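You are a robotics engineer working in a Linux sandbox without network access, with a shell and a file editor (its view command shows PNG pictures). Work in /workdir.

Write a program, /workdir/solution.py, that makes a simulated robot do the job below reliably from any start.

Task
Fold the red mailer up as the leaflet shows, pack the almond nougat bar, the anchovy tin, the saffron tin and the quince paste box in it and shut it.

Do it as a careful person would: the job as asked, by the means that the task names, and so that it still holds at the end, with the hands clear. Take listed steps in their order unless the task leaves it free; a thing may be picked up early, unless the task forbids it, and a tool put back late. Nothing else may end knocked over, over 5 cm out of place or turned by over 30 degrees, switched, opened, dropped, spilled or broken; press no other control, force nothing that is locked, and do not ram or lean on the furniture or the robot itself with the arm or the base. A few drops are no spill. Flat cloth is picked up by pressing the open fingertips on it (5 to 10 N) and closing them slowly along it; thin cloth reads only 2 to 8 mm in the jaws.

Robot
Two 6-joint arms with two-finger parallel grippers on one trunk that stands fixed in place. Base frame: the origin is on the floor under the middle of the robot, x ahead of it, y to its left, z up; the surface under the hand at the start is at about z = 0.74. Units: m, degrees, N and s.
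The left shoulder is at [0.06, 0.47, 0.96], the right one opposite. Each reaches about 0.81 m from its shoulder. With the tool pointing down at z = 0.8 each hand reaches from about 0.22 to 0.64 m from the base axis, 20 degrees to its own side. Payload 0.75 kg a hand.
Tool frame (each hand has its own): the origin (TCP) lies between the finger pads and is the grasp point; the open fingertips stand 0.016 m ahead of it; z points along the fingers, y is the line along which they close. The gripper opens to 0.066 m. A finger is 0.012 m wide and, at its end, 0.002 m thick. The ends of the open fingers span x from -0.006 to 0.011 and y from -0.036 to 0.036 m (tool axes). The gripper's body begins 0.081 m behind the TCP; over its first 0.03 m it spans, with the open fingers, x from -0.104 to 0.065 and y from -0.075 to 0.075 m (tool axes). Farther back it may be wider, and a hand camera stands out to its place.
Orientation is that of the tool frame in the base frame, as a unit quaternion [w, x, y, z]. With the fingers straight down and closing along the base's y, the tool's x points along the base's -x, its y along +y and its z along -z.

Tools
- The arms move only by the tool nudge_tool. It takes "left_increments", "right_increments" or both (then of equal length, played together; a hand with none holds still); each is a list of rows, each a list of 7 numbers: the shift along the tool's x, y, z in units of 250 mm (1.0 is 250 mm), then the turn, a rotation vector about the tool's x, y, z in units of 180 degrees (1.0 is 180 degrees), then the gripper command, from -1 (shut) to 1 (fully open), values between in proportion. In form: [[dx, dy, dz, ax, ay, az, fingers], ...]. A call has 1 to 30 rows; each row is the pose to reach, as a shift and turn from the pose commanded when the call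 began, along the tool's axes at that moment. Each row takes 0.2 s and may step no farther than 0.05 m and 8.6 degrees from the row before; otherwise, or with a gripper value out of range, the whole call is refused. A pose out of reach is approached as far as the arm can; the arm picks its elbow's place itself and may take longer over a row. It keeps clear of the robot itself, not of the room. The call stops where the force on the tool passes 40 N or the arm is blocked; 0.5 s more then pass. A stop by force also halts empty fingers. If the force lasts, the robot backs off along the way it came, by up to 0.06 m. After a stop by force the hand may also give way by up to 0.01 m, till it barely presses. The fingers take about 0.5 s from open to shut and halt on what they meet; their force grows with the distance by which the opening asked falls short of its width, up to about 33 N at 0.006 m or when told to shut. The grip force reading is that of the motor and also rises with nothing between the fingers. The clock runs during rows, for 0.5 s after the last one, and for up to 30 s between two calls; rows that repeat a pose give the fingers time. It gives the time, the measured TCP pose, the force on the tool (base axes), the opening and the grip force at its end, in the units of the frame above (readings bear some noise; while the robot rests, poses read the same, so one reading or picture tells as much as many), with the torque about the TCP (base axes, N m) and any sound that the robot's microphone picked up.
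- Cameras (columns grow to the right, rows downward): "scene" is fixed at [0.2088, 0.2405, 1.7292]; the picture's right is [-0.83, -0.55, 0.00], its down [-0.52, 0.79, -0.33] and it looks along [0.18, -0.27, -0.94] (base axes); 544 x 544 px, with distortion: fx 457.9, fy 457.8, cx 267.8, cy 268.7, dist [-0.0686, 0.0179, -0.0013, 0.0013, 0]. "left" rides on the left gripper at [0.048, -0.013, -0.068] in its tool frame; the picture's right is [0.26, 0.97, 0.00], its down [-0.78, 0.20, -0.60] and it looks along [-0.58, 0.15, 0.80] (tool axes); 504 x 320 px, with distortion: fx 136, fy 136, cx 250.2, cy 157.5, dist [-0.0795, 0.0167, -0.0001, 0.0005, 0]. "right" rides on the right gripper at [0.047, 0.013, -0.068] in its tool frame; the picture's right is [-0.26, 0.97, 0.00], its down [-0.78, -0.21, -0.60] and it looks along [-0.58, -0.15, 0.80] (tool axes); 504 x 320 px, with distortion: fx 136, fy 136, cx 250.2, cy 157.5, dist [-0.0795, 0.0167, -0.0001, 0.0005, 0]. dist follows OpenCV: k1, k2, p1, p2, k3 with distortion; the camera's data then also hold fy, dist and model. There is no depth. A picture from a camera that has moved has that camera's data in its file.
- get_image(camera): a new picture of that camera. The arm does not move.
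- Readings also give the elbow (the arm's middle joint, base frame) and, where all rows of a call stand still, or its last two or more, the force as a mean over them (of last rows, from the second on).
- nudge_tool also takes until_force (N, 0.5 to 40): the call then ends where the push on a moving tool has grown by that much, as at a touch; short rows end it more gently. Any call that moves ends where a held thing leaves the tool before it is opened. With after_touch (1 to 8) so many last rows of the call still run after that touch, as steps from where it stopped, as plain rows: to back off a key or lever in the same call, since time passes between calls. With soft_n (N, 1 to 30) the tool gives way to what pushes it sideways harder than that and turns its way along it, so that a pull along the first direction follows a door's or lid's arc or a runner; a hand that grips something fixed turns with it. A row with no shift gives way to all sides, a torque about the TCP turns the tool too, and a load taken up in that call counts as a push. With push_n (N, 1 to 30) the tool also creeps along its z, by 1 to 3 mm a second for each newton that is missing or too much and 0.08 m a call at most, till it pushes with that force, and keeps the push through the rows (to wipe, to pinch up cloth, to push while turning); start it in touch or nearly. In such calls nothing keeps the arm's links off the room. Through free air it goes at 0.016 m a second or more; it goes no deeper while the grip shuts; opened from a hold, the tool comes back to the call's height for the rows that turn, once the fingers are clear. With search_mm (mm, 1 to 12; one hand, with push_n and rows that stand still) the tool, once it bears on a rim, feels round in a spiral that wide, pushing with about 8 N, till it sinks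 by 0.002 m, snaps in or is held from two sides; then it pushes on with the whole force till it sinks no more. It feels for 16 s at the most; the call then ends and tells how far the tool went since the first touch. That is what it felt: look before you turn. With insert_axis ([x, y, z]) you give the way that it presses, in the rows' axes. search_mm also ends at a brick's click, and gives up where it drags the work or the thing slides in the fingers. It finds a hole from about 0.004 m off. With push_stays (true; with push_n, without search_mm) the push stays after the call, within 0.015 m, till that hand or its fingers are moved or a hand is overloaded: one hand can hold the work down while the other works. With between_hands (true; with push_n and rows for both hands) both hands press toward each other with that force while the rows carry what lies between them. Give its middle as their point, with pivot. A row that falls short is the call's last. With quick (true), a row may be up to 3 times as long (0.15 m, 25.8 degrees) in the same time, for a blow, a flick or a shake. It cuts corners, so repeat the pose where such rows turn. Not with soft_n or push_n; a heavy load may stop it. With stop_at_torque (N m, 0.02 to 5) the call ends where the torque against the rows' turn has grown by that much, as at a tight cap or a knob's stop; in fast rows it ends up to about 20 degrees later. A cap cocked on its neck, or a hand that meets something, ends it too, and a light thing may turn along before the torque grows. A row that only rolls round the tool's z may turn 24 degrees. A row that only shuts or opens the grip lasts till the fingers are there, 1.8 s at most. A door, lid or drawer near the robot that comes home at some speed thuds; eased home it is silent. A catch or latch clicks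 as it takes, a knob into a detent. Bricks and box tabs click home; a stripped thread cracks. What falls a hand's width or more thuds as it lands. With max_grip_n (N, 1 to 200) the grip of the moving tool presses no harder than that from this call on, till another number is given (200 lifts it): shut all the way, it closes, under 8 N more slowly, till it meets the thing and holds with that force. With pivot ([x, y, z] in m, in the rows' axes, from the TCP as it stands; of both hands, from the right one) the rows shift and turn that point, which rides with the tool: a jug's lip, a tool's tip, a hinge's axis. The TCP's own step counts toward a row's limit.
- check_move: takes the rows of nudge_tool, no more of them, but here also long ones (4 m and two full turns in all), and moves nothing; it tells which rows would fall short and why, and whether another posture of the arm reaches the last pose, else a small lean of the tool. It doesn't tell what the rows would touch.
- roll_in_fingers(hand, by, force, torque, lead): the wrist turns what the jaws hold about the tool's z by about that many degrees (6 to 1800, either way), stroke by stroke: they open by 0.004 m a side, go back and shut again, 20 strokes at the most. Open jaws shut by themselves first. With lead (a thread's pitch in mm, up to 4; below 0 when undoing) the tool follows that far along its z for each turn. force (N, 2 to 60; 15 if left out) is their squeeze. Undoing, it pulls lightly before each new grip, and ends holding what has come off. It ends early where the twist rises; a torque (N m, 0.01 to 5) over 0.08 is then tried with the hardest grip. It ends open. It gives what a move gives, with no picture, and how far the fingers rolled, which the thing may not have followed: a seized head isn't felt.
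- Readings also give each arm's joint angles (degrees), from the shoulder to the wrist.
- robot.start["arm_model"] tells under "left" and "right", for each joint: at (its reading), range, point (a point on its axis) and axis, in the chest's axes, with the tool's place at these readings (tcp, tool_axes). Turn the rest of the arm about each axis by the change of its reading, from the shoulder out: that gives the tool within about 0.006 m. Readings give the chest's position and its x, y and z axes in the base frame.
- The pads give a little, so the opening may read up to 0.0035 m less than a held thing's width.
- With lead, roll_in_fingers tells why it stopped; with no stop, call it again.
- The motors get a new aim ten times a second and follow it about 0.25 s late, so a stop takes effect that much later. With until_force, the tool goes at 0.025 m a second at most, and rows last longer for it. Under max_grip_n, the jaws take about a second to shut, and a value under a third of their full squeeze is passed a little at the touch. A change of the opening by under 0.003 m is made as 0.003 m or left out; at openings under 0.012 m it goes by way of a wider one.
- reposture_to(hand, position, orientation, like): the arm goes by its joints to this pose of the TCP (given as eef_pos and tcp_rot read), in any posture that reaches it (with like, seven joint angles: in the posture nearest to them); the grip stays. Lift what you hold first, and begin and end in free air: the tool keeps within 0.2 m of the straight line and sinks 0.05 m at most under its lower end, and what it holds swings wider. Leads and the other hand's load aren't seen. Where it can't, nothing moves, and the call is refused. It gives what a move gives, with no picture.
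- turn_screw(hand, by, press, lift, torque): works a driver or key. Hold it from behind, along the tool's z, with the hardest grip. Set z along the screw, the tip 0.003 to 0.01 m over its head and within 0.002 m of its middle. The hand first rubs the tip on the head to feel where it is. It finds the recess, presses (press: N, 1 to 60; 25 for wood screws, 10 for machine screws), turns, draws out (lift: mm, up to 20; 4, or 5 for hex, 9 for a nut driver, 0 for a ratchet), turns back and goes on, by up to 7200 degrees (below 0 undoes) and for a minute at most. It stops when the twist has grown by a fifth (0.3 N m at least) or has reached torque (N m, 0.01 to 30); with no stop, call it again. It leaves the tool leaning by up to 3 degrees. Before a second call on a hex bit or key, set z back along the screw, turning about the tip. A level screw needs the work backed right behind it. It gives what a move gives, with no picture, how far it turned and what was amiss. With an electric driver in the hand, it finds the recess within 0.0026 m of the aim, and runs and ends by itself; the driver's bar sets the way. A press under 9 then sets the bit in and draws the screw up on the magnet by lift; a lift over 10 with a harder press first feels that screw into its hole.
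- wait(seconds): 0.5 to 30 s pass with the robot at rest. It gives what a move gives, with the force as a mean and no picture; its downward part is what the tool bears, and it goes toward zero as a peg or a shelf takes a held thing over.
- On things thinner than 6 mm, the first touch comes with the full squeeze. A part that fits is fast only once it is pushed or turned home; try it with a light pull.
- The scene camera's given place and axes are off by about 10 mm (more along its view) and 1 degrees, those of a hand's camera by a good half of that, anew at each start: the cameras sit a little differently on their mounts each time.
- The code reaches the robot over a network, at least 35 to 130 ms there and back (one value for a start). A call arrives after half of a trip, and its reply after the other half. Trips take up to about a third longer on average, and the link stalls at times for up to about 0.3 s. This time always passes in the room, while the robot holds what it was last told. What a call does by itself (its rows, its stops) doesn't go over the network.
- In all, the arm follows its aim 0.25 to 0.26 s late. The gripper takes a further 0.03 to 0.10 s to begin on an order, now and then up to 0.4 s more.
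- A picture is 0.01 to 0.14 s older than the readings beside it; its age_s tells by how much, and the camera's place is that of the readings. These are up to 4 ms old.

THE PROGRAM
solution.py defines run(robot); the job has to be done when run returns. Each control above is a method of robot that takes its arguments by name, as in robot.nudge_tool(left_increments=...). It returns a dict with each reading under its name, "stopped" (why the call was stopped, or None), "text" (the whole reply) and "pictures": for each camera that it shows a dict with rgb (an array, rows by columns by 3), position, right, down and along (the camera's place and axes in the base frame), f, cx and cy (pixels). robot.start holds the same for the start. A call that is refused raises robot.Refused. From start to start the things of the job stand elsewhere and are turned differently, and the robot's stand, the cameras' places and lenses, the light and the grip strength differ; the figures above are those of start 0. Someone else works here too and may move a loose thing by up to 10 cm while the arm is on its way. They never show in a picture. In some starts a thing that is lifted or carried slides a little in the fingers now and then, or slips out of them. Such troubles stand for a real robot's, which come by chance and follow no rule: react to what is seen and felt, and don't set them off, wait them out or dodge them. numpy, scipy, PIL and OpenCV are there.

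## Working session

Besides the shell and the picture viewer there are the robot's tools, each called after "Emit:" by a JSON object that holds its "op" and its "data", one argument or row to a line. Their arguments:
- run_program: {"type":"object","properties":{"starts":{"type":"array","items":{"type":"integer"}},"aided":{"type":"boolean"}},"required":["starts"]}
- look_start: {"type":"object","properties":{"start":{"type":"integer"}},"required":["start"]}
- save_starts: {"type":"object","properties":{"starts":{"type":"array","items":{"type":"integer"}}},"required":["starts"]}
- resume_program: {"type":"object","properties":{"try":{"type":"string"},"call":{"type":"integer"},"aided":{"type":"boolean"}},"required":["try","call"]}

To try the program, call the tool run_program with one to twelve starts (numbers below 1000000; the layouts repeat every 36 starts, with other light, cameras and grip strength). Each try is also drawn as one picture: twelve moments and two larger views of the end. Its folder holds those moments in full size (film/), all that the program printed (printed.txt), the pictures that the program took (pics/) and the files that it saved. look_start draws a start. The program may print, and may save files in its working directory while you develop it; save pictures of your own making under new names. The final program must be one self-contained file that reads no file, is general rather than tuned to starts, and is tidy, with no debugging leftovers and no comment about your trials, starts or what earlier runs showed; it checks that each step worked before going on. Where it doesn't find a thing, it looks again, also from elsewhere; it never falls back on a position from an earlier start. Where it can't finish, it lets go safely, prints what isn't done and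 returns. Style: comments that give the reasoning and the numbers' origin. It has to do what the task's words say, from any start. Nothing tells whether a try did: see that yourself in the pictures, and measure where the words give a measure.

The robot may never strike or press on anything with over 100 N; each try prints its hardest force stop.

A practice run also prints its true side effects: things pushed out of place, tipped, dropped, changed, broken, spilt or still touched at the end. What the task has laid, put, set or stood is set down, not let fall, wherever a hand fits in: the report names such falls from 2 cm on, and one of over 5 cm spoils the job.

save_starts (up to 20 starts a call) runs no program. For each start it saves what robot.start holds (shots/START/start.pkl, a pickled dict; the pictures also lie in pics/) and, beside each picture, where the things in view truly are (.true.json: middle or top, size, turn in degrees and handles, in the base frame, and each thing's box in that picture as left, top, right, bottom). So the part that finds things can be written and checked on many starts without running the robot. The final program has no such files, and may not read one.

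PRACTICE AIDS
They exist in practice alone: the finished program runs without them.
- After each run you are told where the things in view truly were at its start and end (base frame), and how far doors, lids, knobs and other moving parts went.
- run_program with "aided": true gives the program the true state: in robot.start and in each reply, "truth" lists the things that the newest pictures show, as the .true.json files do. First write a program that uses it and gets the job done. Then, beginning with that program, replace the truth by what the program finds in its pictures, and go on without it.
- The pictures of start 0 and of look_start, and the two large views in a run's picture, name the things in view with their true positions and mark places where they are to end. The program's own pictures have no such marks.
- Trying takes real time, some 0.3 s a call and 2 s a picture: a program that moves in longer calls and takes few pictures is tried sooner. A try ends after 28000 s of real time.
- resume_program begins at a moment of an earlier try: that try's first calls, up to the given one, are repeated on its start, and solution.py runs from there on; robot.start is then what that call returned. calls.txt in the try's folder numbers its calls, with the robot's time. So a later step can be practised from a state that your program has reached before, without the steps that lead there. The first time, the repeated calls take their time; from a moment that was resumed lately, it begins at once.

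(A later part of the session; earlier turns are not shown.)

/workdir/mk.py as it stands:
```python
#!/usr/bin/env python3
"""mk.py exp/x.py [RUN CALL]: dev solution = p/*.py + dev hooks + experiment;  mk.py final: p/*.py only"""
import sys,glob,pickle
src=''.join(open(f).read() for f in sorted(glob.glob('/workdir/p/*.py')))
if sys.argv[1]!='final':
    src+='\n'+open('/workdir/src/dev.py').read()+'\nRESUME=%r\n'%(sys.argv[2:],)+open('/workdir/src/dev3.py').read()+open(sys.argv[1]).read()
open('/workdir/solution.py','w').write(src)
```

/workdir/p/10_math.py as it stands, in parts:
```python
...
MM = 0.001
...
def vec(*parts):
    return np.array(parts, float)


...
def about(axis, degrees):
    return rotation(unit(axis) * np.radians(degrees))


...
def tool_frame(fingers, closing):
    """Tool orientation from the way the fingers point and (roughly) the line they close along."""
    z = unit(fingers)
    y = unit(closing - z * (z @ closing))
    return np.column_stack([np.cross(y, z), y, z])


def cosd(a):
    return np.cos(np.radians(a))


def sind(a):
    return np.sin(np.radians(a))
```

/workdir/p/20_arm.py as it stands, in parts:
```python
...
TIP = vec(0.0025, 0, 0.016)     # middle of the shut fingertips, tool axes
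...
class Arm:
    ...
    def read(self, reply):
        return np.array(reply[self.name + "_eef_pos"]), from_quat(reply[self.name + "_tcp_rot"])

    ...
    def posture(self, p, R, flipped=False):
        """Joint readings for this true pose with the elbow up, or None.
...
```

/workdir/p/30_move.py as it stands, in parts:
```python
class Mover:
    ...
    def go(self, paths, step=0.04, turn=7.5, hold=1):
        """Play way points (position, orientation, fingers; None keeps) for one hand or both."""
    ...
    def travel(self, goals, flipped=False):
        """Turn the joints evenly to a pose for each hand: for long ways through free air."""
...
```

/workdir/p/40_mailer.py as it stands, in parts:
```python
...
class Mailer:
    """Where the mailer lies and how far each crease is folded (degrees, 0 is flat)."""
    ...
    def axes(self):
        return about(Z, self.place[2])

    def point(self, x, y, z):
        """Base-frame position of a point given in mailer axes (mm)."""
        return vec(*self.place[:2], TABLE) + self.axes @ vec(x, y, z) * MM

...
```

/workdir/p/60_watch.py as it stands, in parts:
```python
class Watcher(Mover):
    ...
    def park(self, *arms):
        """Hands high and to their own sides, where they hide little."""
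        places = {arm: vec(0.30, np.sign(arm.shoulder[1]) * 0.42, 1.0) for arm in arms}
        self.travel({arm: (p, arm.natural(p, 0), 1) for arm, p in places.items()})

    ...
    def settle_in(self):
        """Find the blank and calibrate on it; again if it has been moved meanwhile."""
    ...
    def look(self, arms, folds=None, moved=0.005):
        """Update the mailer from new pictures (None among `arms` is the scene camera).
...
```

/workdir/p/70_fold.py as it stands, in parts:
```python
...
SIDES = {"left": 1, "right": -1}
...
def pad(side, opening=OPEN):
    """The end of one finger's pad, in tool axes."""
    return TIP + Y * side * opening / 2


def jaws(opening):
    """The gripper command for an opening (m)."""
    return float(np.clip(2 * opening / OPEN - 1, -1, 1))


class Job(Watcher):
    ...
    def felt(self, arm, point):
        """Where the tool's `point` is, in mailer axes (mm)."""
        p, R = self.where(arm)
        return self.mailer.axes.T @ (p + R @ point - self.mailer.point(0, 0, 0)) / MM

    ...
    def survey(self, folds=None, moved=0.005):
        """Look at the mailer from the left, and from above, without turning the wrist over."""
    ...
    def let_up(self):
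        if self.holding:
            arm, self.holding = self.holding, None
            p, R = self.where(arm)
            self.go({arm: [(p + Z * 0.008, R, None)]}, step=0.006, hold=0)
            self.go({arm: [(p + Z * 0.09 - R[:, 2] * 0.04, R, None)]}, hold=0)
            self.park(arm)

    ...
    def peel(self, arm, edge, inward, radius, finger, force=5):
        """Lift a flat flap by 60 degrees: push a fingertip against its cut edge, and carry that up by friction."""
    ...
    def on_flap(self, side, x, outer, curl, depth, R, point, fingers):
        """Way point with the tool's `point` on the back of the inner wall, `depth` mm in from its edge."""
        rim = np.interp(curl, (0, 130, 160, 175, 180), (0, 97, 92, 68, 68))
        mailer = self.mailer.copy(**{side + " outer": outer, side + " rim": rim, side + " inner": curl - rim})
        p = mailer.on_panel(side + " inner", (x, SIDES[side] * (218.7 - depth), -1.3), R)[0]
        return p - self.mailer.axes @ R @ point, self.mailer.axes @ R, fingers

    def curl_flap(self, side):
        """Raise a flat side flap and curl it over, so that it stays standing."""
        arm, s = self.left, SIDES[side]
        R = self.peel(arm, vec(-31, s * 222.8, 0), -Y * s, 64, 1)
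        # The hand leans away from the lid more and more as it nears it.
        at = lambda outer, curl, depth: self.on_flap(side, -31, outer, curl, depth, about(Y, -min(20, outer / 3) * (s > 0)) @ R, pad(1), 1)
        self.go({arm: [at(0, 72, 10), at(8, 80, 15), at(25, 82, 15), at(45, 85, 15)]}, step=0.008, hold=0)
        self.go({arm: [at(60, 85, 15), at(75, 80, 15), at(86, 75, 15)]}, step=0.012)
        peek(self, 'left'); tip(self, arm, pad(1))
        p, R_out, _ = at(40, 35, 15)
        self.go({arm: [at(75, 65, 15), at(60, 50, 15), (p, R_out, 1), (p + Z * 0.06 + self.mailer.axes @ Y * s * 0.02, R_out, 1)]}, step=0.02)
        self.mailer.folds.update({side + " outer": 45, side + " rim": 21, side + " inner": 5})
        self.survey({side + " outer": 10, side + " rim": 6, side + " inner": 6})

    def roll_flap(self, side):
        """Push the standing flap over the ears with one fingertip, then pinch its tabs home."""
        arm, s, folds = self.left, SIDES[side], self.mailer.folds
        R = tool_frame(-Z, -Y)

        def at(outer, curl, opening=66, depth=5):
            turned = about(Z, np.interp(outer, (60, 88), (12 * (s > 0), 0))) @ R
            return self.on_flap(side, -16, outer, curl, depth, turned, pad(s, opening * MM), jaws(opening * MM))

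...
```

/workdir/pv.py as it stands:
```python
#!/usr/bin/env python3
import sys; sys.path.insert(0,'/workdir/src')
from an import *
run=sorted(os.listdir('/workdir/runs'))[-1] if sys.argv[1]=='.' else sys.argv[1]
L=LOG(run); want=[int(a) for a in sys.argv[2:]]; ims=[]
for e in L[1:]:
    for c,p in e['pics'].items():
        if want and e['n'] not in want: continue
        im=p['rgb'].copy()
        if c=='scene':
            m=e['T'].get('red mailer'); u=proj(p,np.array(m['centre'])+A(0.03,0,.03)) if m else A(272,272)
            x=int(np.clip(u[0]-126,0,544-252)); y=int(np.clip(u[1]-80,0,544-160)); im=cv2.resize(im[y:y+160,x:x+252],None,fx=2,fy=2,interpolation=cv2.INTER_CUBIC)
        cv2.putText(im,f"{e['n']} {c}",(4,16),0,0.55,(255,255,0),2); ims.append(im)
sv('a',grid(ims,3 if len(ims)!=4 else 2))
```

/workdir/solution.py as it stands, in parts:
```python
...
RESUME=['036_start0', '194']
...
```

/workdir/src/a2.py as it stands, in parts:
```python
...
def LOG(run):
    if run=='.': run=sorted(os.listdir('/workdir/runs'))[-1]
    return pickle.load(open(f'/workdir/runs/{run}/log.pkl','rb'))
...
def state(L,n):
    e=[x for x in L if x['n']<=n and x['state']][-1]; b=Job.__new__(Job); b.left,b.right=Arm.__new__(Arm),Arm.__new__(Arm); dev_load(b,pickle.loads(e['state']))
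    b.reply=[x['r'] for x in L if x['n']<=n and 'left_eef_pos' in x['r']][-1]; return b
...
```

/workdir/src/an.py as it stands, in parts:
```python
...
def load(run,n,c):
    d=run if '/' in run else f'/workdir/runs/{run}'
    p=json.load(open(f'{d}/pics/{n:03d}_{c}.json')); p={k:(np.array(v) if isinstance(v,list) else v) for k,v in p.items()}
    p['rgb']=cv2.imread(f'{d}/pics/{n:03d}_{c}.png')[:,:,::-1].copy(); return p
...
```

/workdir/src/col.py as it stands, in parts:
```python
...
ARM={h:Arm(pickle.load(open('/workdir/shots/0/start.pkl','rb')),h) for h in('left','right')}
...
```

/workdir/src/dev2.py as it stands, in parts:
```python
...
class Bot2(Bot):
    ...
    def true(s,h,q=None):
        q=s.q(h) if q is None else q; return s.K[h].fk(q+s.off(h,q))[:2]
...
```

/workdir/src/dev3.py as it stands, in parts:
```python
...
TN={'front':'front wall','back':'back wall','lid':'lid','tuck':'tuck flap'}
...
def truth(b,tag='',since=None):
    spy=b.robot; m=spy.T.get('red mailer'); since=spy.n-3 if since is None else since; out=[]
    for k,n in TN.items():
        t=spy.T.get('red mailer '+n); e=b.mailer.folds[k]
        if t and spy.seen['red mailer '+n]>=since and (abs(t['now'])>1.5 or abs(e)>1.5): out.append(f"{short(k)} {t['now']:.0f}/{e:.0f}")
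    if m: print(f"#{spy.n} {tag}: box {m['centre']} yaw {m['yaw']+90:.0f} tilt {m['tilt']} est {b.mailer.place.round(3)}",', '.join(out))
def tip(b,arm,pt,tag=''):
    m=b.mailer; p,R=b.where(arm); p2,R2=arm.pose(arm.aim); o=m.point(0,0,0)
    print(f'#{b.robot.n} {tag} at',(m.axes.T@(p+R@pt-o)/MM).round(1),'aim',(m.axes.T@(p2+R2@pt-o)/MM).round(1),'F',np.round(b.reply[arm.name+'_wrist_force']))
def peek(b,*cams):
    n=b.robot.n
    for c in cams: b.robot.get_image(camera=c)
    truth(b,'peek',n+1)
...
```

Emit:
{"op": "resume_program", "data": {
  "try": "036_start0",
  "call": 194,
  "aided": true
}}

```text
start 0: the program ran to its end; ended at 590 s after 75 calls; force stops 0; side effects: none; picture: runs/037_start0/film.png
truly, at the start (base frame, m): red mailer middle [0.35, 0.148, 0.741], turned -80.0 degrees; almond nougat bar middle [0.328, -0.225, 0.752], turned 67.0 degrees; red mailer inside top [0.354, 0.149, 0.743], turned -80.0 degrees; anchovy tin middle [0.4, -0.255, 0.752], turned 67.0 degrees; saffron tin middle [0.476, -0.333, 0.752], turned 157.0 degrees; quince paste box middle [0.508, -0.255, 0.752], turned 157.0 degrees; red mailer right outer wall middle [0.372, 0.023, 0.741], turned to -0.0 degrees (shut 90.0, open 0.0); red mailer right front ear middle [0.286, 0.014, 0.741], turned to -0.0 degrees (shut 90.0, open 0.0); red mailer right wall top middle [0.378, -0.009, 0.741], turned to 0.0 degrees (shut 90.0, open 0.0); red mailer front wall middle [0.264, 0.133, 0.741], turned to 0.0 degrees (shut 90.0, open 0.0); red mailer right back ear middle [0.457, 0.044, 0.741], turned to 0.0 degrees (shut 90.0, open 0.0); red mailer right inner wall middle [0.384, -0.04, 0.741], turned to 0.0 degrees (shut 90.0, open 0.0);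 red mailer back wall middle [0.437, 0.164, 0.741], turned to -0.0 degrees (shut 90.0, open 0.0); black treats tray middle [0.418, -0.263, 0.746], turned 67.0 degrees; red mailer left outer wall middle [0.328, 0.274, 0.741], turned to -0.0 degrees (shut 90.0, open 0.0); red mailer right lid wing middle [0.542, 0.072, 0.741], turned to 0.0 degrees (shut 90.0, open 0.0)
truly, at the end (base frame, m): red mailer middle [0.41, 0.107, 0.741], turned 87.0 degrees; almond nougat bar middle [0.328, -0.225, 0.752], turned 67.0 degrees; red mailer inside top [0.406, 0.107, 0.743], turned 87.0 degrees; anchovy tin middle [0.4, -0.255, 0.752], turned 67.0 degrees; saffron tin middle [0.476, -0.333, 0.752], turned 157.0 degrees; quince paste box middle [0.508, -0.255, 0.752], turned 157.0 degrees; red mailer right lid wing middle [0.357, 0.218, 0.858], turned to 0.1 degrees (shut 90.0, open 0.0); red mailer right inner wall middle [0.42, 0.29, 0.765], turned to 17.0 degrees (shut 90.0, open 0.0); red mailer tuck flap middle [0.352, 0.11, 0.94], turned to -0.0 degrees (shut 90.0, open 0.0); red mailer right wall top middle [0.418, 0.266, 0.744], turned to 25.5 degrees (shut 90.0, open 0.0); black treats tray middle [0.418, -0.263, 0.746], turned 67.0 degrees; red mailer right back ear middle [0.383, 0.204, 0.769], turned to 90.2 degrees (shut 90.0, open 0.0); red mailer right outer wall middle [0.417, 0.234, 0.742], turned to 1.1 degrees (shut 90.0, open 0.0); red mailer lid middle [0.352, 0.11, 0.857], turned to -0.9 degrees (shut 90.0, open 0.0); red mailer right front ear middle [0.447, 0.2, 0.769], turned to 91.6 degrees (shut 90.0, open 0.0); red mailer back wall middle [0.351, 0.11, 0.771], turned to 90.8 degrees (shut 90.0, open 0.0)
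truly, parts that move: red mailer right outer wall turns from 90 (shut) to 0 (open) degrees: -0 at the start, -0 to 1.1 on the way, 1.1 at the end; red mailer right front ear turns from 90 (shut) to 0 (open) degrees: -0 at the start, -8.4 to 165 on the way, 91.6 at the end; red mailer right wall top turns from 90 (shut) to 0 (open) degrees: 0 at the start, -0.3 to 41.5 on the way, 25.5 at the end; red mailer front wall turns from 90 (shut) to 0 (open) degrees: 0 at the start, 0 to 90.8 on the way, 90.7 at the end; red mailer right back ear turns from 90 (shut) to 0 (open) degrees: 0 at the start, -12.1 to 160.7 on the way, 90.2 at the end; red mailer right inner wall turns from 90 (shut) to 0 (open) degrees: 0 at the start, 0 to 17.5 on the way, 17 at the end; red mailer back wall turns from 90 (shut) to 0 (open) degrees: -0 at the start, -0 to 91.3 on the way, 90.8 at the end; red mailer left outer wall turns from 90 (shut) to 0 (open) degrees: -0 at the start, -0 to 90.5 on the way, 89.6 at the end
#201 peek: box [0.412, 0.104, 0.741] yaw 177 tilt 0 est [   0.416    0.103 -182.705] back 91/88, LO 90/88, LR 80/81, LI 99/97, RBE 160/-14
88.9
#203 peek: box [0.412, 0.104, 0.741] yaw 177 tilt 0 est [   0.416    0.103 -182.705] LO 90/88, LR 80/81, LI 99/97, RFE -8/-9, RBE 99/-14
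88.9
#208 : box [0.412, 0.104, 0.741] yaw 177 tilt 0 est [   0.416    0.103 -183.597] front 89/88, back 91/91, LBE 90/90, LO 90/89, LR 80/81, LI 99/97
walls 91.1 88.9
#215 peek: box [0.406, 0.105, 0.742] yaw 180 tilt 0 est [   0.416    0.103 -183.597] front 90/88, LO 90/89, LR 80/81, LI 99/97, RFE 165/-9, RBE 90/91
90.6
#217 peek: box [0.406, 0.105, 0.741] yaw 180 tilt 0 est [   0.416    0.103 -183.597] front 90/88, LO 90/89, LR 80/81, LI 99/97, RFE 104/-9, RBE 90/91
90.6
#222 : box [0.406, 0.105, 0.741] yaw 180 tilt 0 est [   0.41     0.103 -180.908] front 90/89, back 91/91, LBE 90/90, LO 90/89, LR 80/81, LI 99/97, RFE 93/94
walls 90.6 88.9
#232 pushed table 1.4 at [ -29.2 -221.6    1.4] aim [ -18.7 -206.5    0.7] F [9. 6. 2.]
#236 peek: box [0.408, 0.106, 0.741] yaw 178 tilt 0 est [   0.413    0.105 -181.073] front 90/89, LBE 90/90, LO 90/89, LR 80/81, LI 99/97, RFE 93/94, RBE 90/91
#236  at [-30.4 -59.8  78.3] aim [-31.  -59.   77.8] F [-9.  6.  1.]
#240 : box [0.408, 0.106, 0.741] yaw 178 tilt 0 est [   0.415    0.103 -182.475] front 90/90, back 91/90, LBE 90/90, LO 90/88, LR 80/80, LI 99/97, RFE 93/94, RI 16/5
walls 90.6 89.4
#245 peek: box [0.41, 0.107, 0.741] yaw 177 tilt 0 est [   0.415    0.103 -182.475] LFE 90/88, LO 90/88, LR 80/80, LI 99/97, RFE 92/94, RBE 90/91, RO 1/8, RR 26/14, RI 17/5
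0.0018
#248 peek: box [0.41, 0.107, 0.741] yaw 177 tilt 0 est [   0.415    0.103 -182.475] LFE 90/88, LO 90/88, LR 80/80, LI 99/97, RFE 92/94, RBE 90/91, RO 1/8, RR 26/14, RI 17/5
0.0096 0.1
#253 peek: box [0.41, 0.107, 0.741] yaw 177 tilt 0 est [   0.415    0.103 -182.475] LFE 90/88, LO 90/88, LR 80/80, LI 99/97, RFE 92/94, RBE 90/91, RO 1/8, RR 26/14, RI 17/5
0.0093 0.0
#258 peek: box [0.41, 0.107, 0.741] yaw 177 tilt 0 est [   0.415    0.103 -182.475] LFE 90/88, LO 90/88, LR 80/80, LI 99/97, RFE 92/94, RBE 90/91, RO 1/8, RR 26/14, RI 17/5
0.0087 0.1
#264 : box [0.41, 0.107, 0.741] yaw 177 tilt 0 est [   0.417    0.106 -183.681] front 91/92, back 91/90, LFE 90/88, LO 90/87, LR 80/80, LI 99/97, RFE 92/94, RI 17/104
walls 89.4 89.4
#269 peek: box [0.41, 0.107, 0.741] yaw 177 tilt 0 est [   0.417    0.106 -183.681] back 91/90, RFE 92/94, RBE 90/92, RO 1/7, RR 26/85, RI 17/104
real 872
```

```bash
cd /workdir && ls runs/037_start0/film && sed -n '222,240p' runs/037_start0/calls.txt | tr '\n' ';' && cat > /tmp/t2.py <<'E'
exec(open('/workdir/src/a2.py').read())
import sys
for run,ns,sd in(('037_start0',range(228,238),'right'),('033_start0',range(138,152),'left')):
    L=LOG(run); print(run)
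    for e in L:
        if e['n'] in ns and 'left_eef_pos' in e['r']:
            b=state(L,e['n']); T=e['T']
            print(e['n'],round(e['r']['time'],1),b.felt(b.left,pad(1)).round(1),np.round(e['r']['left_wrist_force']),[T.get('red mailer '+TN[sd+' '+k],{}).get('now') for k in('outer','rim','inner')],list(e['pics']))
E
python3 /tmp/t2.py; python3 pv.py 037_start0 226 236 239 240
```

```text
00_390s.png
01_411s.png
02_438s.png
03_461s.png
04_469s.png
05_497s.png
06_527s.png
07_534s.png
08_565s.png
09_577s.png
10_590s.png
11_590s.png
222 499.5 s get_image;223 504.6 s reposture_to;224 505.6 s nudge_tool;225 506.9 s nudge_tool;226 507.1 s get_image;227 508.3 s nudge_tool;228 509.9 s nudge_tool;229 510.7 s nudge_tool;230 511.8 s nudge_tool;231 513.0 s nudge_tool;232 515.5 s nudge_tool;233 522.1 s nudge_tool;234 525.2 s nudge_tool;235 527.2 s nudge_tool;236 527.3 s get_image;237 530.3 s nudge_tool;238 534.1 s nudge_tool;239 534.2 s get_image;240 534.3 s get_image;037_start0
228 509.9 [ -32.6 -225.9    1.4] [-7.  2.  6.] [0.0, -0.1, 0.2] []
229 510.7 [ -31.4 -225.4    9.7] [ 1.  0. -6.] [0.0, -0.1, 0.2] []
230 511.8 [ -32.3 -225.4    4.6] [-3.  0.  5.] [0.0, -0.1, 0.2] []
231 513.0 [ -31.8 -225.6    1.4] [-5.  2.  4.] [0.0, -0.1, 0.2] []
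232 515.5 [ -29.2 -221.6    1.4] [9. 6. 2.] [0.0, -0.1, 0.2] []
233 522.1 [ -27.6 -191.7   56.6] [-1.  5. -2.] [-0.0, 41.5, 17.5] []
234 525.2 [ -29.8 -112.8   81.4] [-8.  5.  0.] [-0.0, 41.5, 17.5] []
235 527.2 [-30.4 -59.8  78.3] [-9.  6.  1.] [-0.0, 41.5, 17.5] []
237 530.3 [ -30.8 -176.2  143.7] [ 0. -2. -6.] [-0.0, 41.5, 17.5] []
033_start0
139 337.7 [-32.2 228.4  14.3] [1. 0. 3.] [0.4, 0.8, 0.0] []
140 339.3 [-33.1 226.7   1. ] [-3.  2. 10.] [0.4, 0.8, 0.0] []
141 340.1 [-32.7 226.9   8.8] [ 5. -0. -7.] [0.4, 0.8, 0.0] []
142 341.3 [-31.7 226.4   3.1] [1. 1. 2.] [0.4, 0.8, 0.0] []
143 342.3 [-32.2 226.8   1.4] [-0.  0.  4.] [0.4, 0.8, 0.0] []
144 344.3 [-37.8 221.4   1.2] [-2.  7.  3.] [0.4, 0.8, 0.0] []
145 350.9 [-35.2 189.5  54.6] [-1.  4. -5.] [15.6, 23.4, 14.9] []
146 353.9 [-29.5 117.7  82.2] [ 8. -1. -1.] [51.5, 56.1, 13.9] []
147 355.9 [-29.1  62.7  79.3] [-6.  7.  3.] [90.5, 57.4, 10.8] []
149 359.0 [-32.2 177.6 142.5] [ 1. -1. -6.] [90.5, 28.4, 3.7] []
150 362.2 [-28.9 206.7 133.8] [-7.  3. -0.] [90.5, 28.4, 3.7] []
```

View /workdir/v/a.png

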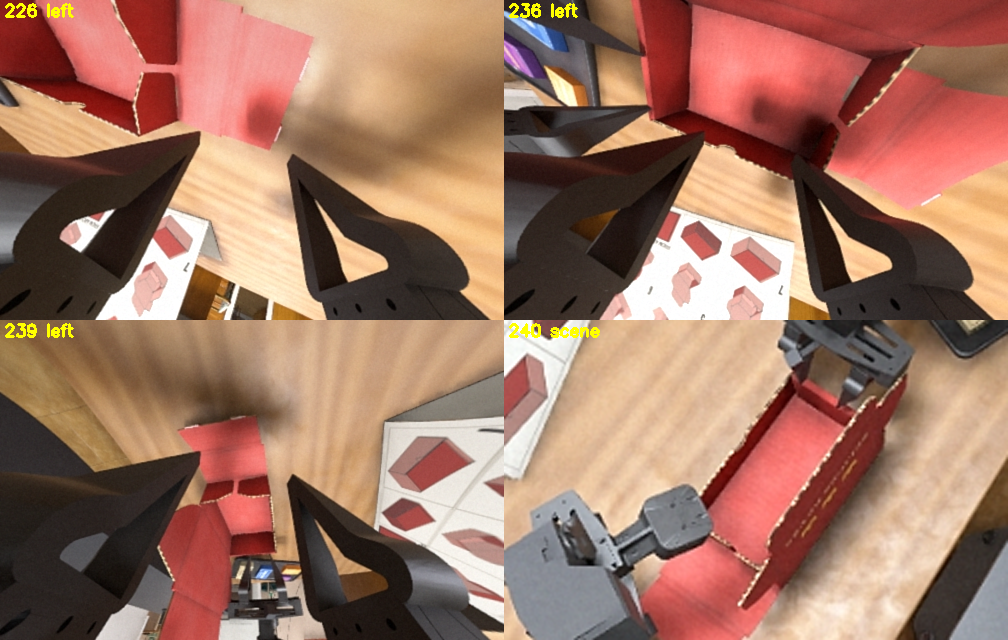

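```bash
cd /workdir && cat > exp/h6.py <<'E'
def main(b):
    arm,side,s=b.left,'right',-1
    def at(outer,slope,depth,opening=66):
        R=tool_frame(-Y*s*cosd(slope)-Z*sind(slope),Y*s)@about(Y,0)
        if opening: return b.on_flap(side,-31,outer,slope-outer,depth,R,pad(1,opening*MM),jaws(opening*MM))
        return b.on_flap(side,-31,outer,slope-outer,depth,R,pad(1,.002),-1)
    def pk(op=66): peek(b,'left','scene'); tip(b,arm,pad(1,op*MM)); print('  w',b.reply['left_grip_width'],b.reply['left_gripper_force'])
    pk()
    b.go({arm:[at(0,72,10)]},step=.008); pk()
    b.go({arm:[at(0,72,22)]},step=.008); pk()
    b.go({arm:[at(0,72,22,o) for o in(55,44,33,22,11,0)]},hold=3); pk(2)
    b.go({arm:[at(15,76,22,0),at(30,80,22,0)]},step=.012); pk(2)
    b.go({arm:[at(45,87,22,0),at(60,95,22,0),at(75,103,22,0),at(90,110,22,0)]},step=.012,hold=5); pk(2)
    b.go({arm:[at(70,95,22,0),at(50,78,22,0),at(50,78,22,10),at(50,78,22,20),at(50,78,-30,20)]},step=.015)
    b.mailer.folds.update({side+" outer":45,side+" rim":21,side+" inner":5})
    b.survey({side+" outer":10,side+" rim":6,side+" inner":6}); truth(b)
    b.roll_flap(side); truth(b)
    b.let_up(); b.park(arm); peek(b,'scene')
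E
python3 mk.py exp/h6.py 037_start0 233
```

```text
(no output)
```

Emit:
{"op": "resume_program", "data": {
  "try": "037_start0",
  "call": 233,
  "aided": true
}}

```text
start 0: the program ran to its end; ended at 595 s after 50 calls; force stops 0; side effects: none; picture: runs/038_start0/film.png
truly, at the start (base frame, m): red mailer middle [0.35, 0.148, 0.741], turned -80.0 degrees; almond nougat bar middle [0.328, -0.225, 0.752], turned 67.0 degrees; red mailer inside top [0.354, 0.149, 0.743], turned -80.0 degrees; anchovy tin middle [0.4, -0.255, 0.752], turned 67.0 degrees; saffron tin middle [0.476, -0.333, 0.752], turned 157.0 degrees; quince paste box middle [0.508, -0.255, 0.752], turned 157.0 degrees; red mailer right outer wall middle [0.372, 0.023, 0.741], turned to -0.0 degrees (shut 90.0, open 0.0); red mailer right front ear middle [0.286, 0.014, 0.741], turned to -0.0 degrees (shut 90.0, open 0.0); red mailer right wall top middle [0.378, -0.009, 0.741], turned to 0.0 degrees (shut 90.0, open 0.0); red mailer front wall middle [0.264, 0.133, 0.741], turned to 0.0 degrees (shut 90.0, open 0.0); red mailer right back ear middle [0.457, 0.044, 0.741], turned to 0.0 degrees (shut 90.0, open 0.0); red mailer right inner wall middle [0.384, -0.04, 0.741], turned to 0.0 degrees (shut 90.0, open 0.0); red mailer back wall middle [0.437, 0.164, 0.741], turned to -0.0 degrees (shut 90.0, open 0.0); black treats tray middle [0.418, -0.263, 0.746], turned 67.0 degrees; red mailer left outer wall middle [0.328, 0.274, 0.741], turned to -0.0 degrees (shut 90.0, open 0.0); red mailer right lid wing middle [0.542, 0.072, 0.741], turned to 0.0 degrees (shut 90.0, open 0.0)
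truly, at the end (base frame, m): red mailer middle [0.417, 0.104, 0.741], turned 85.0 degrees; almond nougat bar middle [0.328, -0.225, 0.752], turned 67.0 degrees; red mailer inside top [0.413, 0.105, 0.743], turned 85.0 degrees; anchovy tin middle [0.4, -0.255, 0.752], turned 67.0 degrees; saffron tin middle [0.476, -0.333, 0.752], turned 157.0 degrees; quince paste box middle [0.508, -0.255, 0.752], turned 157.0 degrees; red mailer right lid wing middle [0.37, 0.217, 0.858], turned to 0.1 degrees (shut 90.0, open 0.0); red mailer right inner wall middle [0.434, 0.285, 0.767], turned to 4.8 degrees (shut 90.0, open 0.0); red mailer tuck flap middle [0.359, 0.11, 0.94], turned to -0.0 degrees (shut 90.0, open 0.0); black treats tray middle [0.418, -0.263, 0.746], turned 67.0 degrees; red mailer right wall top middle [0.432, 0.262, 0.745], turned to 39.3 degrees (shut 90.0, open 0.0); red mailer right back ear middle [0.394, 0.201, 0.769], turned to 91.4 degrees (shut 90.0, open 0.0); red mailer lid middle [0.359, 0.11, 0.857], turned to -1.0 degrees (shut 90.0, open 0.0); red mailer right outer wall middle [0.429, 0.231, 0.742], turned to 1.2 degrees (shut 90.0, open 0.0); red mailer right front ear middle [0.458, 0.195, 0.769], turned to 91.9 degrees (shut 90.0, open 0.0); red mailer back wall middle [0.359, 0.11, 0.771], turned to 90.9 degrees (shut 90.0, open 0.0)
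truly, parts that move: red mailer right outer wall turns from 90 (shut) to 0 (open) degrees: -0 at the start, -0.1 to 1.2 on the way, 1.2 at the end; red mailer right front ear turns from 90 (shut) to 0 (open) degrees: -0 at the start, -8.4 to 163.8 on the way, 91.9 at the end; red mailer right wall top turns from 90 (shut) to 0 (open) degrees: 0 at the start, -0.1 to 42.1 on the way, 39.3 at the end; red mailer front wall turns from 90 (shut) to 0 (open) degrees: 0 at the start, 0 to 91.3 on the way, 91.3 at the end; red mailer right back ear turns from 90 (shut) to 0 (open) degrees: 0 at the start, -12.1 to 162.9 on the way, 91.4 at the end; red mailer right inner wall turns from 90 (shut) to 0 (open) degrees: 0 at the start, 0 to 17.6 on the way, 4.8 at the end; red mailer back wall turns from 90 (shut) to 0 (open) degrees: -0 at the start, -0 to 91.3 on the way, 90.9 at the end; red mailer left outer wall turns from 90 (shut) to 0 (open) degrees: -0 at the start, -0 to 90.5 on the way, 89.6 at the end
8] aim [ -24.4 -182.6   54.5] F [-2.  6. -2.]
  w 0.066 0.0
#238 peek: box [0.407, 0.105, 0.742] yaw 178 tilt 0 est [   0.413    0.105 -181.073] LFE 90/89, LO 90/89, LR 80/81, LI 99/97, RFE 92/94, RBE 91/91, RR 40/0, RI 18/0
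#238  at [ -33.5 -192.5   55.9] aim [ -31.  -175.6   49.8] F [-15.  15.  18.]
  w 0.066 0.6
#241 peek: box [0.41, 0.104, 0.742] yaw 177 tilt 0 est [   0.413    0.105 -181.073] LFE 91/89, LO 90/89, LR 80/81, LI 99/97, RFE 92/94, RBE 91/91, RR 27/0, RI 14/0
#241  at [ -41.2 -204.1   43.2] aim [ -31.  -171.9   38.4] F [-9. 18. 18.]
  w 0.066 0.2
#244 peek: box [0.414, 0.101, 0.741] yaw 177 tilt 0 est [   0.413    0.105 -181.073] LFE 91/89, LO 90/89, LR 80/81, LI 99/97, RFE 92/94, RBE 91/91, RR 18/0, RI 4/0
#244  at [ -33.5 -170.7   44.4] aim [ -31.  -171.9   38.4] F [ 1. -1.  4.]
  w 0.0 24.4
#247 peek: box [0.414, 0.101, 0.741] yaw 177 tilt 0 est [   0.413    0.105 -181.073] LFE 91/89, LO 90/89, LR 80/81, LI 99/97, RFE 92/94, RR 18/0, RI 4/0
#247  at [ -31.5 -158.7   69.8] aim [ -31.  -158.2   69.4] F [ 0.  1. -6.]
  w 0.0 24.3
#250 peek: box [0.414, 0.101, 0.741] yaw 177 tilt 0 est [   0.413    0.105 -181.073] front 90/89, LFE 91/89, LO 90/89, LR 80/81, LI 99/97, RFE 92/94, RBE 91/91
#250  at [-30.8 -84.9  97.9] aim [-31.  -86.3  97.9] F [-9.  9.  0.]
  w 0.0 24.5
#254 : box [0.414, 0.101, 0.741] yaw 177 tilt 0 est [   0.42    0.1  -183.94] front 90/91, back 91/90, LFE 91/89, LO 90/89, LR 80/81, LI 99/97, RFE 92/93, RR 18/16, RI 4/3
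#259 peek: box [0.418, 0.103, 0.741] yaw 175 tilt 0 est [   0.42    0.1  -183.94] LFE 91/89, LO 90/89, LR 80/81, LI 99/97, RFE 92/93, RBE 91/92, RR 39/16, RI 5/3
0.0018
#262 peek: box [0.418, 0.103, 0.741] yaw 175 tilt 0 est [   0.42    0.1  -183.94] LFE 91/89, LO 90/89, LR 80/81, LI 99/97, RFE 92/93, RBE 91/92, RR 39/16, RI 5/3
0.0096 0.1
#267 peek: box [0.418, 0.104, 0.741] yaw 175 tilt 0 est [   0.42    0.1  -183.94] LFE 91/89, LO 90/89, LR 80/81, LI 99/97, RFE 92/93, RBE 91/92, RR 39/16, RI 5/3
0.0093 0.1
#272 peek: box [0.418, 0.104, 0.741] yaw 175 tilt 0 est [   0.42    0.1  -183.94] LFE 91/89, LO 90/89, LR 80/81, LI 99/97, RFE 92/93, RBE 91/92, RR 39/16, RI 5/3
0.0087 0.1
#278 : box [0.418, 0.104, 0.741] yaw 175 tilt 0 est [   0.424    0.102 -186.038] front 91/92, back 91/90, LFE 91/88, LO 90/88, LR 80/80, LI 99/97, RFE 92/93, RR 39/144, RI 5/124
#283 peek: box [0.417, 0.104, 0.741] yaw 175 tilt 0 est [   0.424    0.102 -186.038] back 91/90, RFE 92/93, RBE 91/92, RO 1/52, RR 39/144, RI 5/124
real 398
```

```bash
cd /workdir && python3 - <<'E'
s=open('p/70_fold.py').read()
old=s[s.index("    def curl_flap(self"):s.index("    def roll_flap(self")]
new='''    def lift_flap(self, side):
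        """Bend the end of a flat side flap up, so that a finger can get under it."""
        arm, s = self.left, SIDES[side]
        R = self.peel(arm, vec(-31, s * 222.8, 0), -Y * s, 64, 1)
        self.go({arm: [self.at(vec(-31, s * 203, 66), R, pad(1)), self.at(vec(-31, s * 235, 75), R, pad(1))]}, step=0.015)
        self.mailer.folds.update({side + " rim": 18, side + " inner": 5})
        self.look([arm], {side + " outer": 6, side + " rim": 12, side + " inner": 6})

    def raise_flap(self, side):
        """Slide one finger's pad under the flap like a ramp, and stand the outer wall up."""
        arm, s = self.left, SIDES[side]
        R = tool_frame(-Y * s * sind(50) - Z * cosd(50), Y * s)
        low = lambda y, z: self.at(vec(-20, s * y, z), R, pad(1), 1)
        # The fingertip works its way out toward the edge: the other way, friction would jam the flap.
        on = lambda outer: self.on_flap(side, -20, outer, 36 + outer / 10, 42 - outer / 7, R, pad(1), 1)
        self.travel({arm: low(250, 75)})
        self.go({arm: [low(240, 30), low(232, 7)]}, step=0.02, hold=0)
        self.go({arm: [low(185, 7), *map(on, range(0, 91, 10))]}, step=0.012, hold=8)
        peek(self, 'left', 'scene'); tip(self, arm, pad(1))
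        self.go({arm: [on(75), on(60), on(45), low(195, 70), low(215, 120)]}, step=0.02, hold=0)
        self.mailer.folds.update({side + " outer": 47, side + " rim": 20, side + " inner": 5})
        self.survey({side + " outer": 10, side + " rim": 8, side + " inner": 6})

'''
s=s.replace(old,new)
open('p/70_fold.py','w').write(s)
E
cat > exp/h7.py <<'E'
def main(b):
    arm,side,s=b.left,'right',-1
    if not RESUME:
        b.settle_in(); b.mailer.folds.update({'front':86,'back':86,'left back ear':92,'left front ear':92,'right back ear':92,'right front ear':92})
        for y in(.17,.27):
            b.mailer.place[:]=(.416,y,-5); b.survey(); b.lift_flap('left'); b.raise_flap('left')
        b.mailer.place[:]=(.416,.10,-182); b.survey(); b.lift_flap('right'); b.raise_flap('right'); return
    R=tool_frame(Y*sind(18)-Z*cosd(18),-Y)
    b.go({arm: [b.at(vec(-31, s * 203, 66), R, pad(1)), b.at(vec(-31, s * 235, 75), R, pad(1))]}, step=0.015)
    b.mailer.folds.update({side + " rim": 18, side + " inner": 5})
    b.look([arm], {side + " outer": 6, side + " rim": 12, side + " inner": 6}); truth(b)
    b.raise_flap(side); truth(b)
    b.roll_flap(side); truth(b)
    b.let_up(); b.park(arm); peek(b,'scene')
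E
python3 mk.py exp/h7.py && python3 dry.py -g 0 | grep -E "raise|FAIL|start" | cut -c1-150; python3 mk.py exp/h7.py 037_start0 233
```

```text
  ['raise_flap:1004'] left [-14, 26, 112, 50, 72, -49] 
  ['raise_flap:1005'] left [-11, 36, 113, 55, 64, -57] 
  ['raise_flap:1006'] left [13, 22, 116, 66, 57, -38] f+/LI:-6
  ['raise_flap:1006'] left [13, 22, 116, 66, 57, -38] 
  ['raise_flap:1008'] left [-9, 17, 113, 51, 73, -41] 
  ['raise_flap:1010', 'survey:794'] left [19, 2, 121, 0, 56, -45] 
  ['raise_flap:1004'] left [-28, 30, 103, 41, 82, -52] 
  ['raise_flap:1005'] left [-25, 39, 105, 44, 73, -59] 
  ['raise_flap:1006'] left [-3, 20, 118, 57, 65, -45] f-/LI:-8 f+/LI:-18
  ['raise_flap:1006'] left [-3, 20, 118, 57, 65, -45] 
  ['raise_flap:1008'] left [-24, 21, 106, 43, 83, -46] f+/LI:-19
  ['raise_flap:1010', 'survey:794'] left [1, -1, 125, 0, 55, -63] 
  ['raise_flap:1004'] left [-4, 27, 110, 58, 65, -42] 
  ['raise_flap:1005'] left [0, 37, 109, 64, 59, -51] 
  ['raise_flap:1006'] left [21, 28, 104, 68, 51, -28] f+/RI:-8
  ['raise_flap:1006'] left [21, 28, 104, 68, 51, -28] 
  ['raise_flap:1008'] left [1, 19, 109, 57, 66, -33] 
  ['raise_flap:1010', 'survey:794'] left [24, 22, 91, 0, 66, -93] 
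start 0 sim time 131
```

Emit:
{"op": "resume_program", "data": {
  "try": "037_start0",
  "call": 233,
  "aided": true
}}

```text
start 0: the program ran to its end; ended at 589 s after 34 calls; force stops 0; side effects: none; picture: runs/039_start0/film.png
truly, at the start (base frame, m): red mailer middle [0.35, 0.148, 0.741], turned -80.0 degrees; almond nougat bar middle [0.328, -0.225, 0.752], turned 67.0 degrees; red mailer inside top [0.354, 0.149, 0.743], turned -80.0 degrees; anchovy tin middle [0.4, -0.255, 0.752], turned 67.0 degrees; saffron tin middle [0.476, -0.333, 0.752], turned 157.0 degrees; quince paste box middle [0.508, -0.255, 0.752], turned 157.0 degrees; red mailer right outer wall middle [0.372, 0.023, 0.741], turned to -0.0 degrees (shut 90.0, open 0.0); red mailer right front ear middle [0.286, 0.014, 0.741], turned to -0.0 degrees (shut 90.0, open 0.0); red mailer right wall top middle [0.378, -0.009, 0.741], turned to 0.0 degrees (shut 90.0, open 0.0); red mailer front wall middle [0.264, 0.133, 0.741], turned to 0.0 degrees (shut 90.0, open 0.0); red mailer right back ear middle [0.457, 0.044, 0.741], turned to 0.0 degrees (shut 90.0, open 0.0); red mailer right inner wall middle [0.384, -0.04, 0.741], turned to 0.0 degrees (shut 90.0, open 0.0); red mailer back wall middle [0.437, 0.164, 0.741], turned to -0.0 degrees (shut 90.0, open 0.0); black treats tray middle [0.418, -0.263, 0.746], turned 67.0 degrees; red mailer left outer wall middle [0.328, 0.274, 0.741], turned to -0.0 degrees (shut 90.0, open 0.0); red mailer right lid wing middle [0.542, 0.072, 0.741], turned to 0.0 degrees (shut 90.0, open 0.0)
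truly, at the end (base frame, m): red mailer middle [0.405, 0.106, 0.741], turned 89.0 degrees; almond nougat bar middle [0.328, -0.225, 0.752], turned 67.0 degrees; red mailer inside top [0.401, 0.106, 0.743], turned 89.0 degrees; anchovy tin middle [0.4, -0.255, 0.752], turned 67.0 degrees; saffron tin middle [0.476, -0.333, 0.752], turned 157.0 degrees; quince paste box middle [0.508, -0.255, 0.752], turned 157.0 degrees; red mailer right lid wing middle [0.348, 0.215, 0.858], turned to 0.1 degrees (shut 90.0, open 0.0); red mailer right wall top middle [0.406, 0.201, 0.8], turned to 79.7 degrees (shut 90.0, open 0.0); red mailer tuck flap middle [0.346, 0.107, 0.94], turned to -0.0 degrees (shut 90.0, open 0.0); black treats tray middle [0.418, -0.263, 0.746], turned 67.0 degrees; red mailer right outer wall middle [0.406, 0.204, 0.771], turned to 89.6 degrees (shut 90.0, open 0.0); red mailer right inner wall middle [0.406, 0.197, 0.772], turned to 99.5 degrees (shut 90.0, open 0.0); red mailer lid middle [0.346, 0.107, 0.857], turned to -1.0 degrees (shut 90.0, open 0.0); red mailer back wall middle [0.346, 0.107, 0.771], turned to 90.6 degrees (shut 90.0, open 0.0); red mailer front wall middle [0.464, 0.105, 0.77], turned to 90.1 degrees (shut 90.0, open 0.0); red mailer left lid wing middle [0.345, -0.002, 0.858], turned to -0.4 degrees (shut 90.0, open 0.0)
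truly, parts that move: red mailer right outer wall turns from 90 (shut) to 0 (open) degrees: -0 at the start, -0 to 90.5 on the way, 89.6 at the end; red mailer right front ear turns from 90 (shut) to 0 (open) degrees: -0 at the start, -0 to 92.5 on the way, 89.5 at the end; red mailer right wall top turns from 90 (shut) to 0 (open) degrees: 0 at the start, 0 to 99.3 on the way, 79.7 at the end; red mailer front wall turns from 90 (shut) to 0 (open) degrees: 0 at the start, 0 to 90.1 on the way, 90.1 at the end; red mailer right back ear turns from 90 (shut) to 0 (open) degrees: 0 at the start, 0 to 91.5 on the way, 89.5 at the end; red mailer right inner wall turns from 90 (shut) to 0 (open) degrees: 0 at the start, 0 to 110.2 on the way, 99.5 at the end; red mailer back wall turns from 90 (shut) to 0 (open) degrees: -0 at the start, -0 to 91 on the way, 90.6 at the end; red mailer left outer wall turns from 90 (shut) to 0 (open) degrees: -0 at the start, -0 to 90.4 on the way, 89.6 at the end
#235 : box [0.405, 0.105, 0.741] yaw 180 tilt 0 est [   0.413    0.105 -180.906] front 90/91, LFE 90/89, LBE 90/90, LO 90/87, LR 80/81, LI 99/97, RR 16/13, RI 2/4
#241 peek: box [0.405, 0.105, 0.742] yaw 180 tilt 0 est [   0.413    0.105 -180.906] LBE 90/90, LO 90/87, LR 80/81, LI 99/97, RFE 92/94, RO 90/0, RR 30/13, RI 8/4
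#241  at [-22.1 -82.3  83.2] aim [-20.  -76.7  84.6] F [-6.  6.  2.]
#245 : box [0.405, 0.105, 0.741] yaw 180 tilt 0 est [   0.412    0.103 -181.26 ] front 90/90, back 91/90, LBE 90/90, LO 90/89, LR 80/80, LI 99/97, RR 18/22, RI 5/4
#250 peek: box [0.406, 0.105, 0.741] yaw 179 tilt 0 est [   0.412    0.103 -181.26 ] LFE 90/89, LO 90/89, LR 80/80, LI 99/97, RFE 90/92, RBE 90/91, RO 90/46, RR 70/22, RI 110/4
0.0087
#253 peek: box [0.405, 0.106, 0.741] yaw 179 tilt 0 est [   0.412    0.103 -181.26 ] LFE 90/89, LO 90/89, LR 80/80, LI 99/97, RFE 90/92, RBE 90/91, RO 90/46, RR 77/22, RI 102/4
0.0126 0.1
NOTE 257 {'heard': 'click, click'}
#258 peek: box [0.405, 0.106, 0.741] yaw 179 tilt 0 est [   0.412    0.103 -181.26 ] LFE 90/89, LO 90/89, LR 80/80, LI 99/97, RFE 90/92, RBE 90/91, RO 90/46, RR 80/22, RI 100/4
0.0093 3.1
#262 : box [0.405, 0.106, 0.741] yaw 179 tilt 0 est [   0.41     0.104 -181.313] front 90/90, back 91/90, LFE 90/88, LO 90/88, LR 80/79, LI 99/97, RFE 90/92, RO 90/87, RR 80/82, RI 100/98
#267 peek: box [0.405, 0.106, 0.741] yaw 179 tilt 0 est [   0.41     0.104 -181.313] front 90/90, back 91/90, RO 90/87, RR 80/82
real 289
```

```bash
cd /workdir
ls shots | wc -l; cat > /tmp/t3.py <<'E'
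exec(open('/workdir/src/a2.py').read())
def TT(n):
    T={}
    for c in('scene','left','right'):
        for t in json.load(open(f'/workdir/shots/{n}/pics/000_{c}.true.json'))['things']: T[t['name']]=t
    return T
def poly(t): 
    R=about(Z,t['yaw'])[:2,:2]; return np.array([t['centre'][:2]+R@(vec(a,b)*t['size'][:2]/2) for a,b in((1,1),(-1,1),(-1,-1),(1,-1))])
names=['almond nougat bar','anchovy tin','quince paste box','saffron tin']
for n in range(0,36,1):
    T=TT(n); tr=T['black treats tray']; R=about(Z,tr['yaw'])[:2,:2]; P=poly(tr); i=P[:,1].argmax()
    if n==0: print(tr,T[names[0]])
    if n%3==0 or P[i,1]>-.01: print(n,'tray',np.round(tr['centre'][:2],2),round(tr['yaw']),'top',P[i].round(2),[ (tuple((R.T@(vec(*T[k]['centre'][:2])-tr['centre'][:2])*1000).round().astype(int).tolist()),round((T[k]['yaw']-tr['yaw']+90)%180-90)) if k in T else None for k in names])
A=ARM['right']
for x,y,yaw in((.36,.03,0),(.36,.08,0),(.36,.08,-15),(.36,.12,0),(.36,.12,-15),(.36,.16,0),(.36,.16,-15),(.33,.16,-15),(.40,.16,-15)):
    m=Mailer(x,y,yaw)
    for tilt in range(0,50,2):
        R=m.axes@tool_frame(Y*sind(tilt)-Z*cosd(tilt),X); q=A.posture(m.point(-7,0,0)-R@TIP,R)
        if q is not None and q[1]<A.limits[1,1]-.04: break
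    print(x,y,yaw,'tilt',tilt,np.degrees(q).round())
E
python3 /tmp/t3.py
```

```text
36
{'name': 'black treats tray', 'centre': [0.418, -0.263, 0.746], 'size': [0.19, 0.29, 0.013], 'yaw': 67.0, 'tilt': 0, 'foot_top_z': [0.74, 0.753], 'box': [236, -4, 347, 144]} {'name': 'almond nougat bar', 'centre': [0.328, -0.225, 0.752], 'size': [0.135, 0.046, 0.017], 'yaw': 67.0, 'tilt': 0, 'foot_top_z': [0.744, 0.761], 'box': [258, 13, 331, 57]}
0 tray [ 0.42 -0.26] 67 top [ 0.32 -0.12] [((0, 98), 0), ((0, 20), 0), ((43, -80), -90), ((-42, -81), -90)]
3 tray [ 0.5 -0.3] 161 top [ 0.46 -0.13] [((1, 98), 0), ((0, 20), 0), ((41, -80), -90), ((-42, -80), -90)]
6 tray [ 0.34 -0.13] 23 top [0.37 0.04] [((-1, 98), 0), ((0, 20), 0), ((42, -80), -90), ((-42, -80), -90)]
9 tray [ 0.48 -0.19] 92 top [ 0.63 -0.09] [((-1, 98), 0), ((0, 20), 0), ((42, -80), -90), ((-42, -80), -90)]
10 tray [ 0.47 -0.14] -60 top [0.55 0.02] [((0, 98), 0), ((0, 20), 0), ((41, -80), -90), ((-42, -80), -90)]
12 tray [ 0.34 -0.24] -122 top [ 0.26 -0.09] [((0, 98), 0), ((-1, 20), 0), ((41, -81), -90), ((-43, -80), -90)]Traceback (most recent call last):
  File "/tmp/t3.py", line 11, in <module>
    T=TT(n); tr=T['black treats tray']; R=about(Z,tr['yaw'])[:2,:2]; P=poly(tr); i=P[:,1].argmax()
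                ~^^^^^^^^^^^^^^^^^^^^^
KeyError: 'black treats tray'
```

```bash
cd /workdir && sed -i "s/    T=TT(n); tr=T\['black treats tray'\];/    T=TT(n)\n    if 'black treats tray' not in T: print(n,'no tray',[k for k in T if 'mailer' not in k]); continue\n    tr=T['black treats tray'];/" /tmp/t3.py && python3 /tmp/t3.py | tail -n +8
```

```text
15 no tray ['almond nougat bar', 'anchovy tin', 'saffron tin', 'quince paste box']
18 no tray ['almond nougat bar', 'anchovy tin', 'saffron tin', 'quince paste box']
21 tray [ 0.33 -0.24] 18 top [ 0.37 -0.07] [((-1, 98), 0), ((0, 20), 0), ((42, -80), -90), ((-42, -81), -90)]
22 no tray ['almond nougat bar', 'anchovy tin', 'saffron tin', 'quince paste box']
24 tray [ 0.44 -0.23] -98 top [ 0.31 -0.11] [((0, 98), 0), ((0, 20), 0), ((42, -80), -90), ((-42, -80), -90)]
27 tray [ 0.29 -0.24] -12 top [ 0.23 -0.08] [((1, 97), 0), ((0, 19), 0), ((42, -80), -90), ((-42, -80), -90)]
29 tray [ 0.38 -0.13] -167 top [0.44 0.03] [((0, 98), 0), ((0, 21), 0), ((42, -80), -90), ((-42, -80), -90)]
30 tray [ 0.51 -0.2 ] -37 top [ 0.52 -0.02] [((0, 98), 0), ((0, 20), 0), ((42, -80), -90), ((-42, -80), -90)]
31 tray [ 0.48 -0.13] -116 top [0.39 0.02] [((0, 98), 0), ((-1, 20), 0), ((42, -81), -90), ((-42, -81), -90)]
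33 tray [ 0.35 -0.2 ] 12 top [ 0.41 -0.04] [((0, 98), 0), ((0, 19), 0), ((42, -81), -90), ((-42, -80), -90)]
0.36 0.03 0 tilt 0 [ 60.  62.  47.   0.  72. 149.]
0.36 0.08 0 tilt 10 [ 60.  66.  39.   5.  67. 148.]
0.36 0.08 -15 tilt 10 [ 61.  65.  41.   3.  65. 165.]
0.36 0.12 0 tilt 22 [ 60.  66.  41.  13.  54. 144.]
0.36 0.12 -15 tilt 20 [ 62.  66.  41.   5.  54. 165.]
0.36 0.16 0 tilt 36 [ 60.  68.  43.  27.  40. 133.]
0.36 0.16 -15 tilt 32 [ 63.  67.  43.  10.  39. 162.]
0.33 0.16 -15 tilt 28 [ 66.  66.  43.   6.  43. 168.]
0.4 0.16 -15 tilt 42 [ 59.  67.  47.  24.  27. 146.]
```

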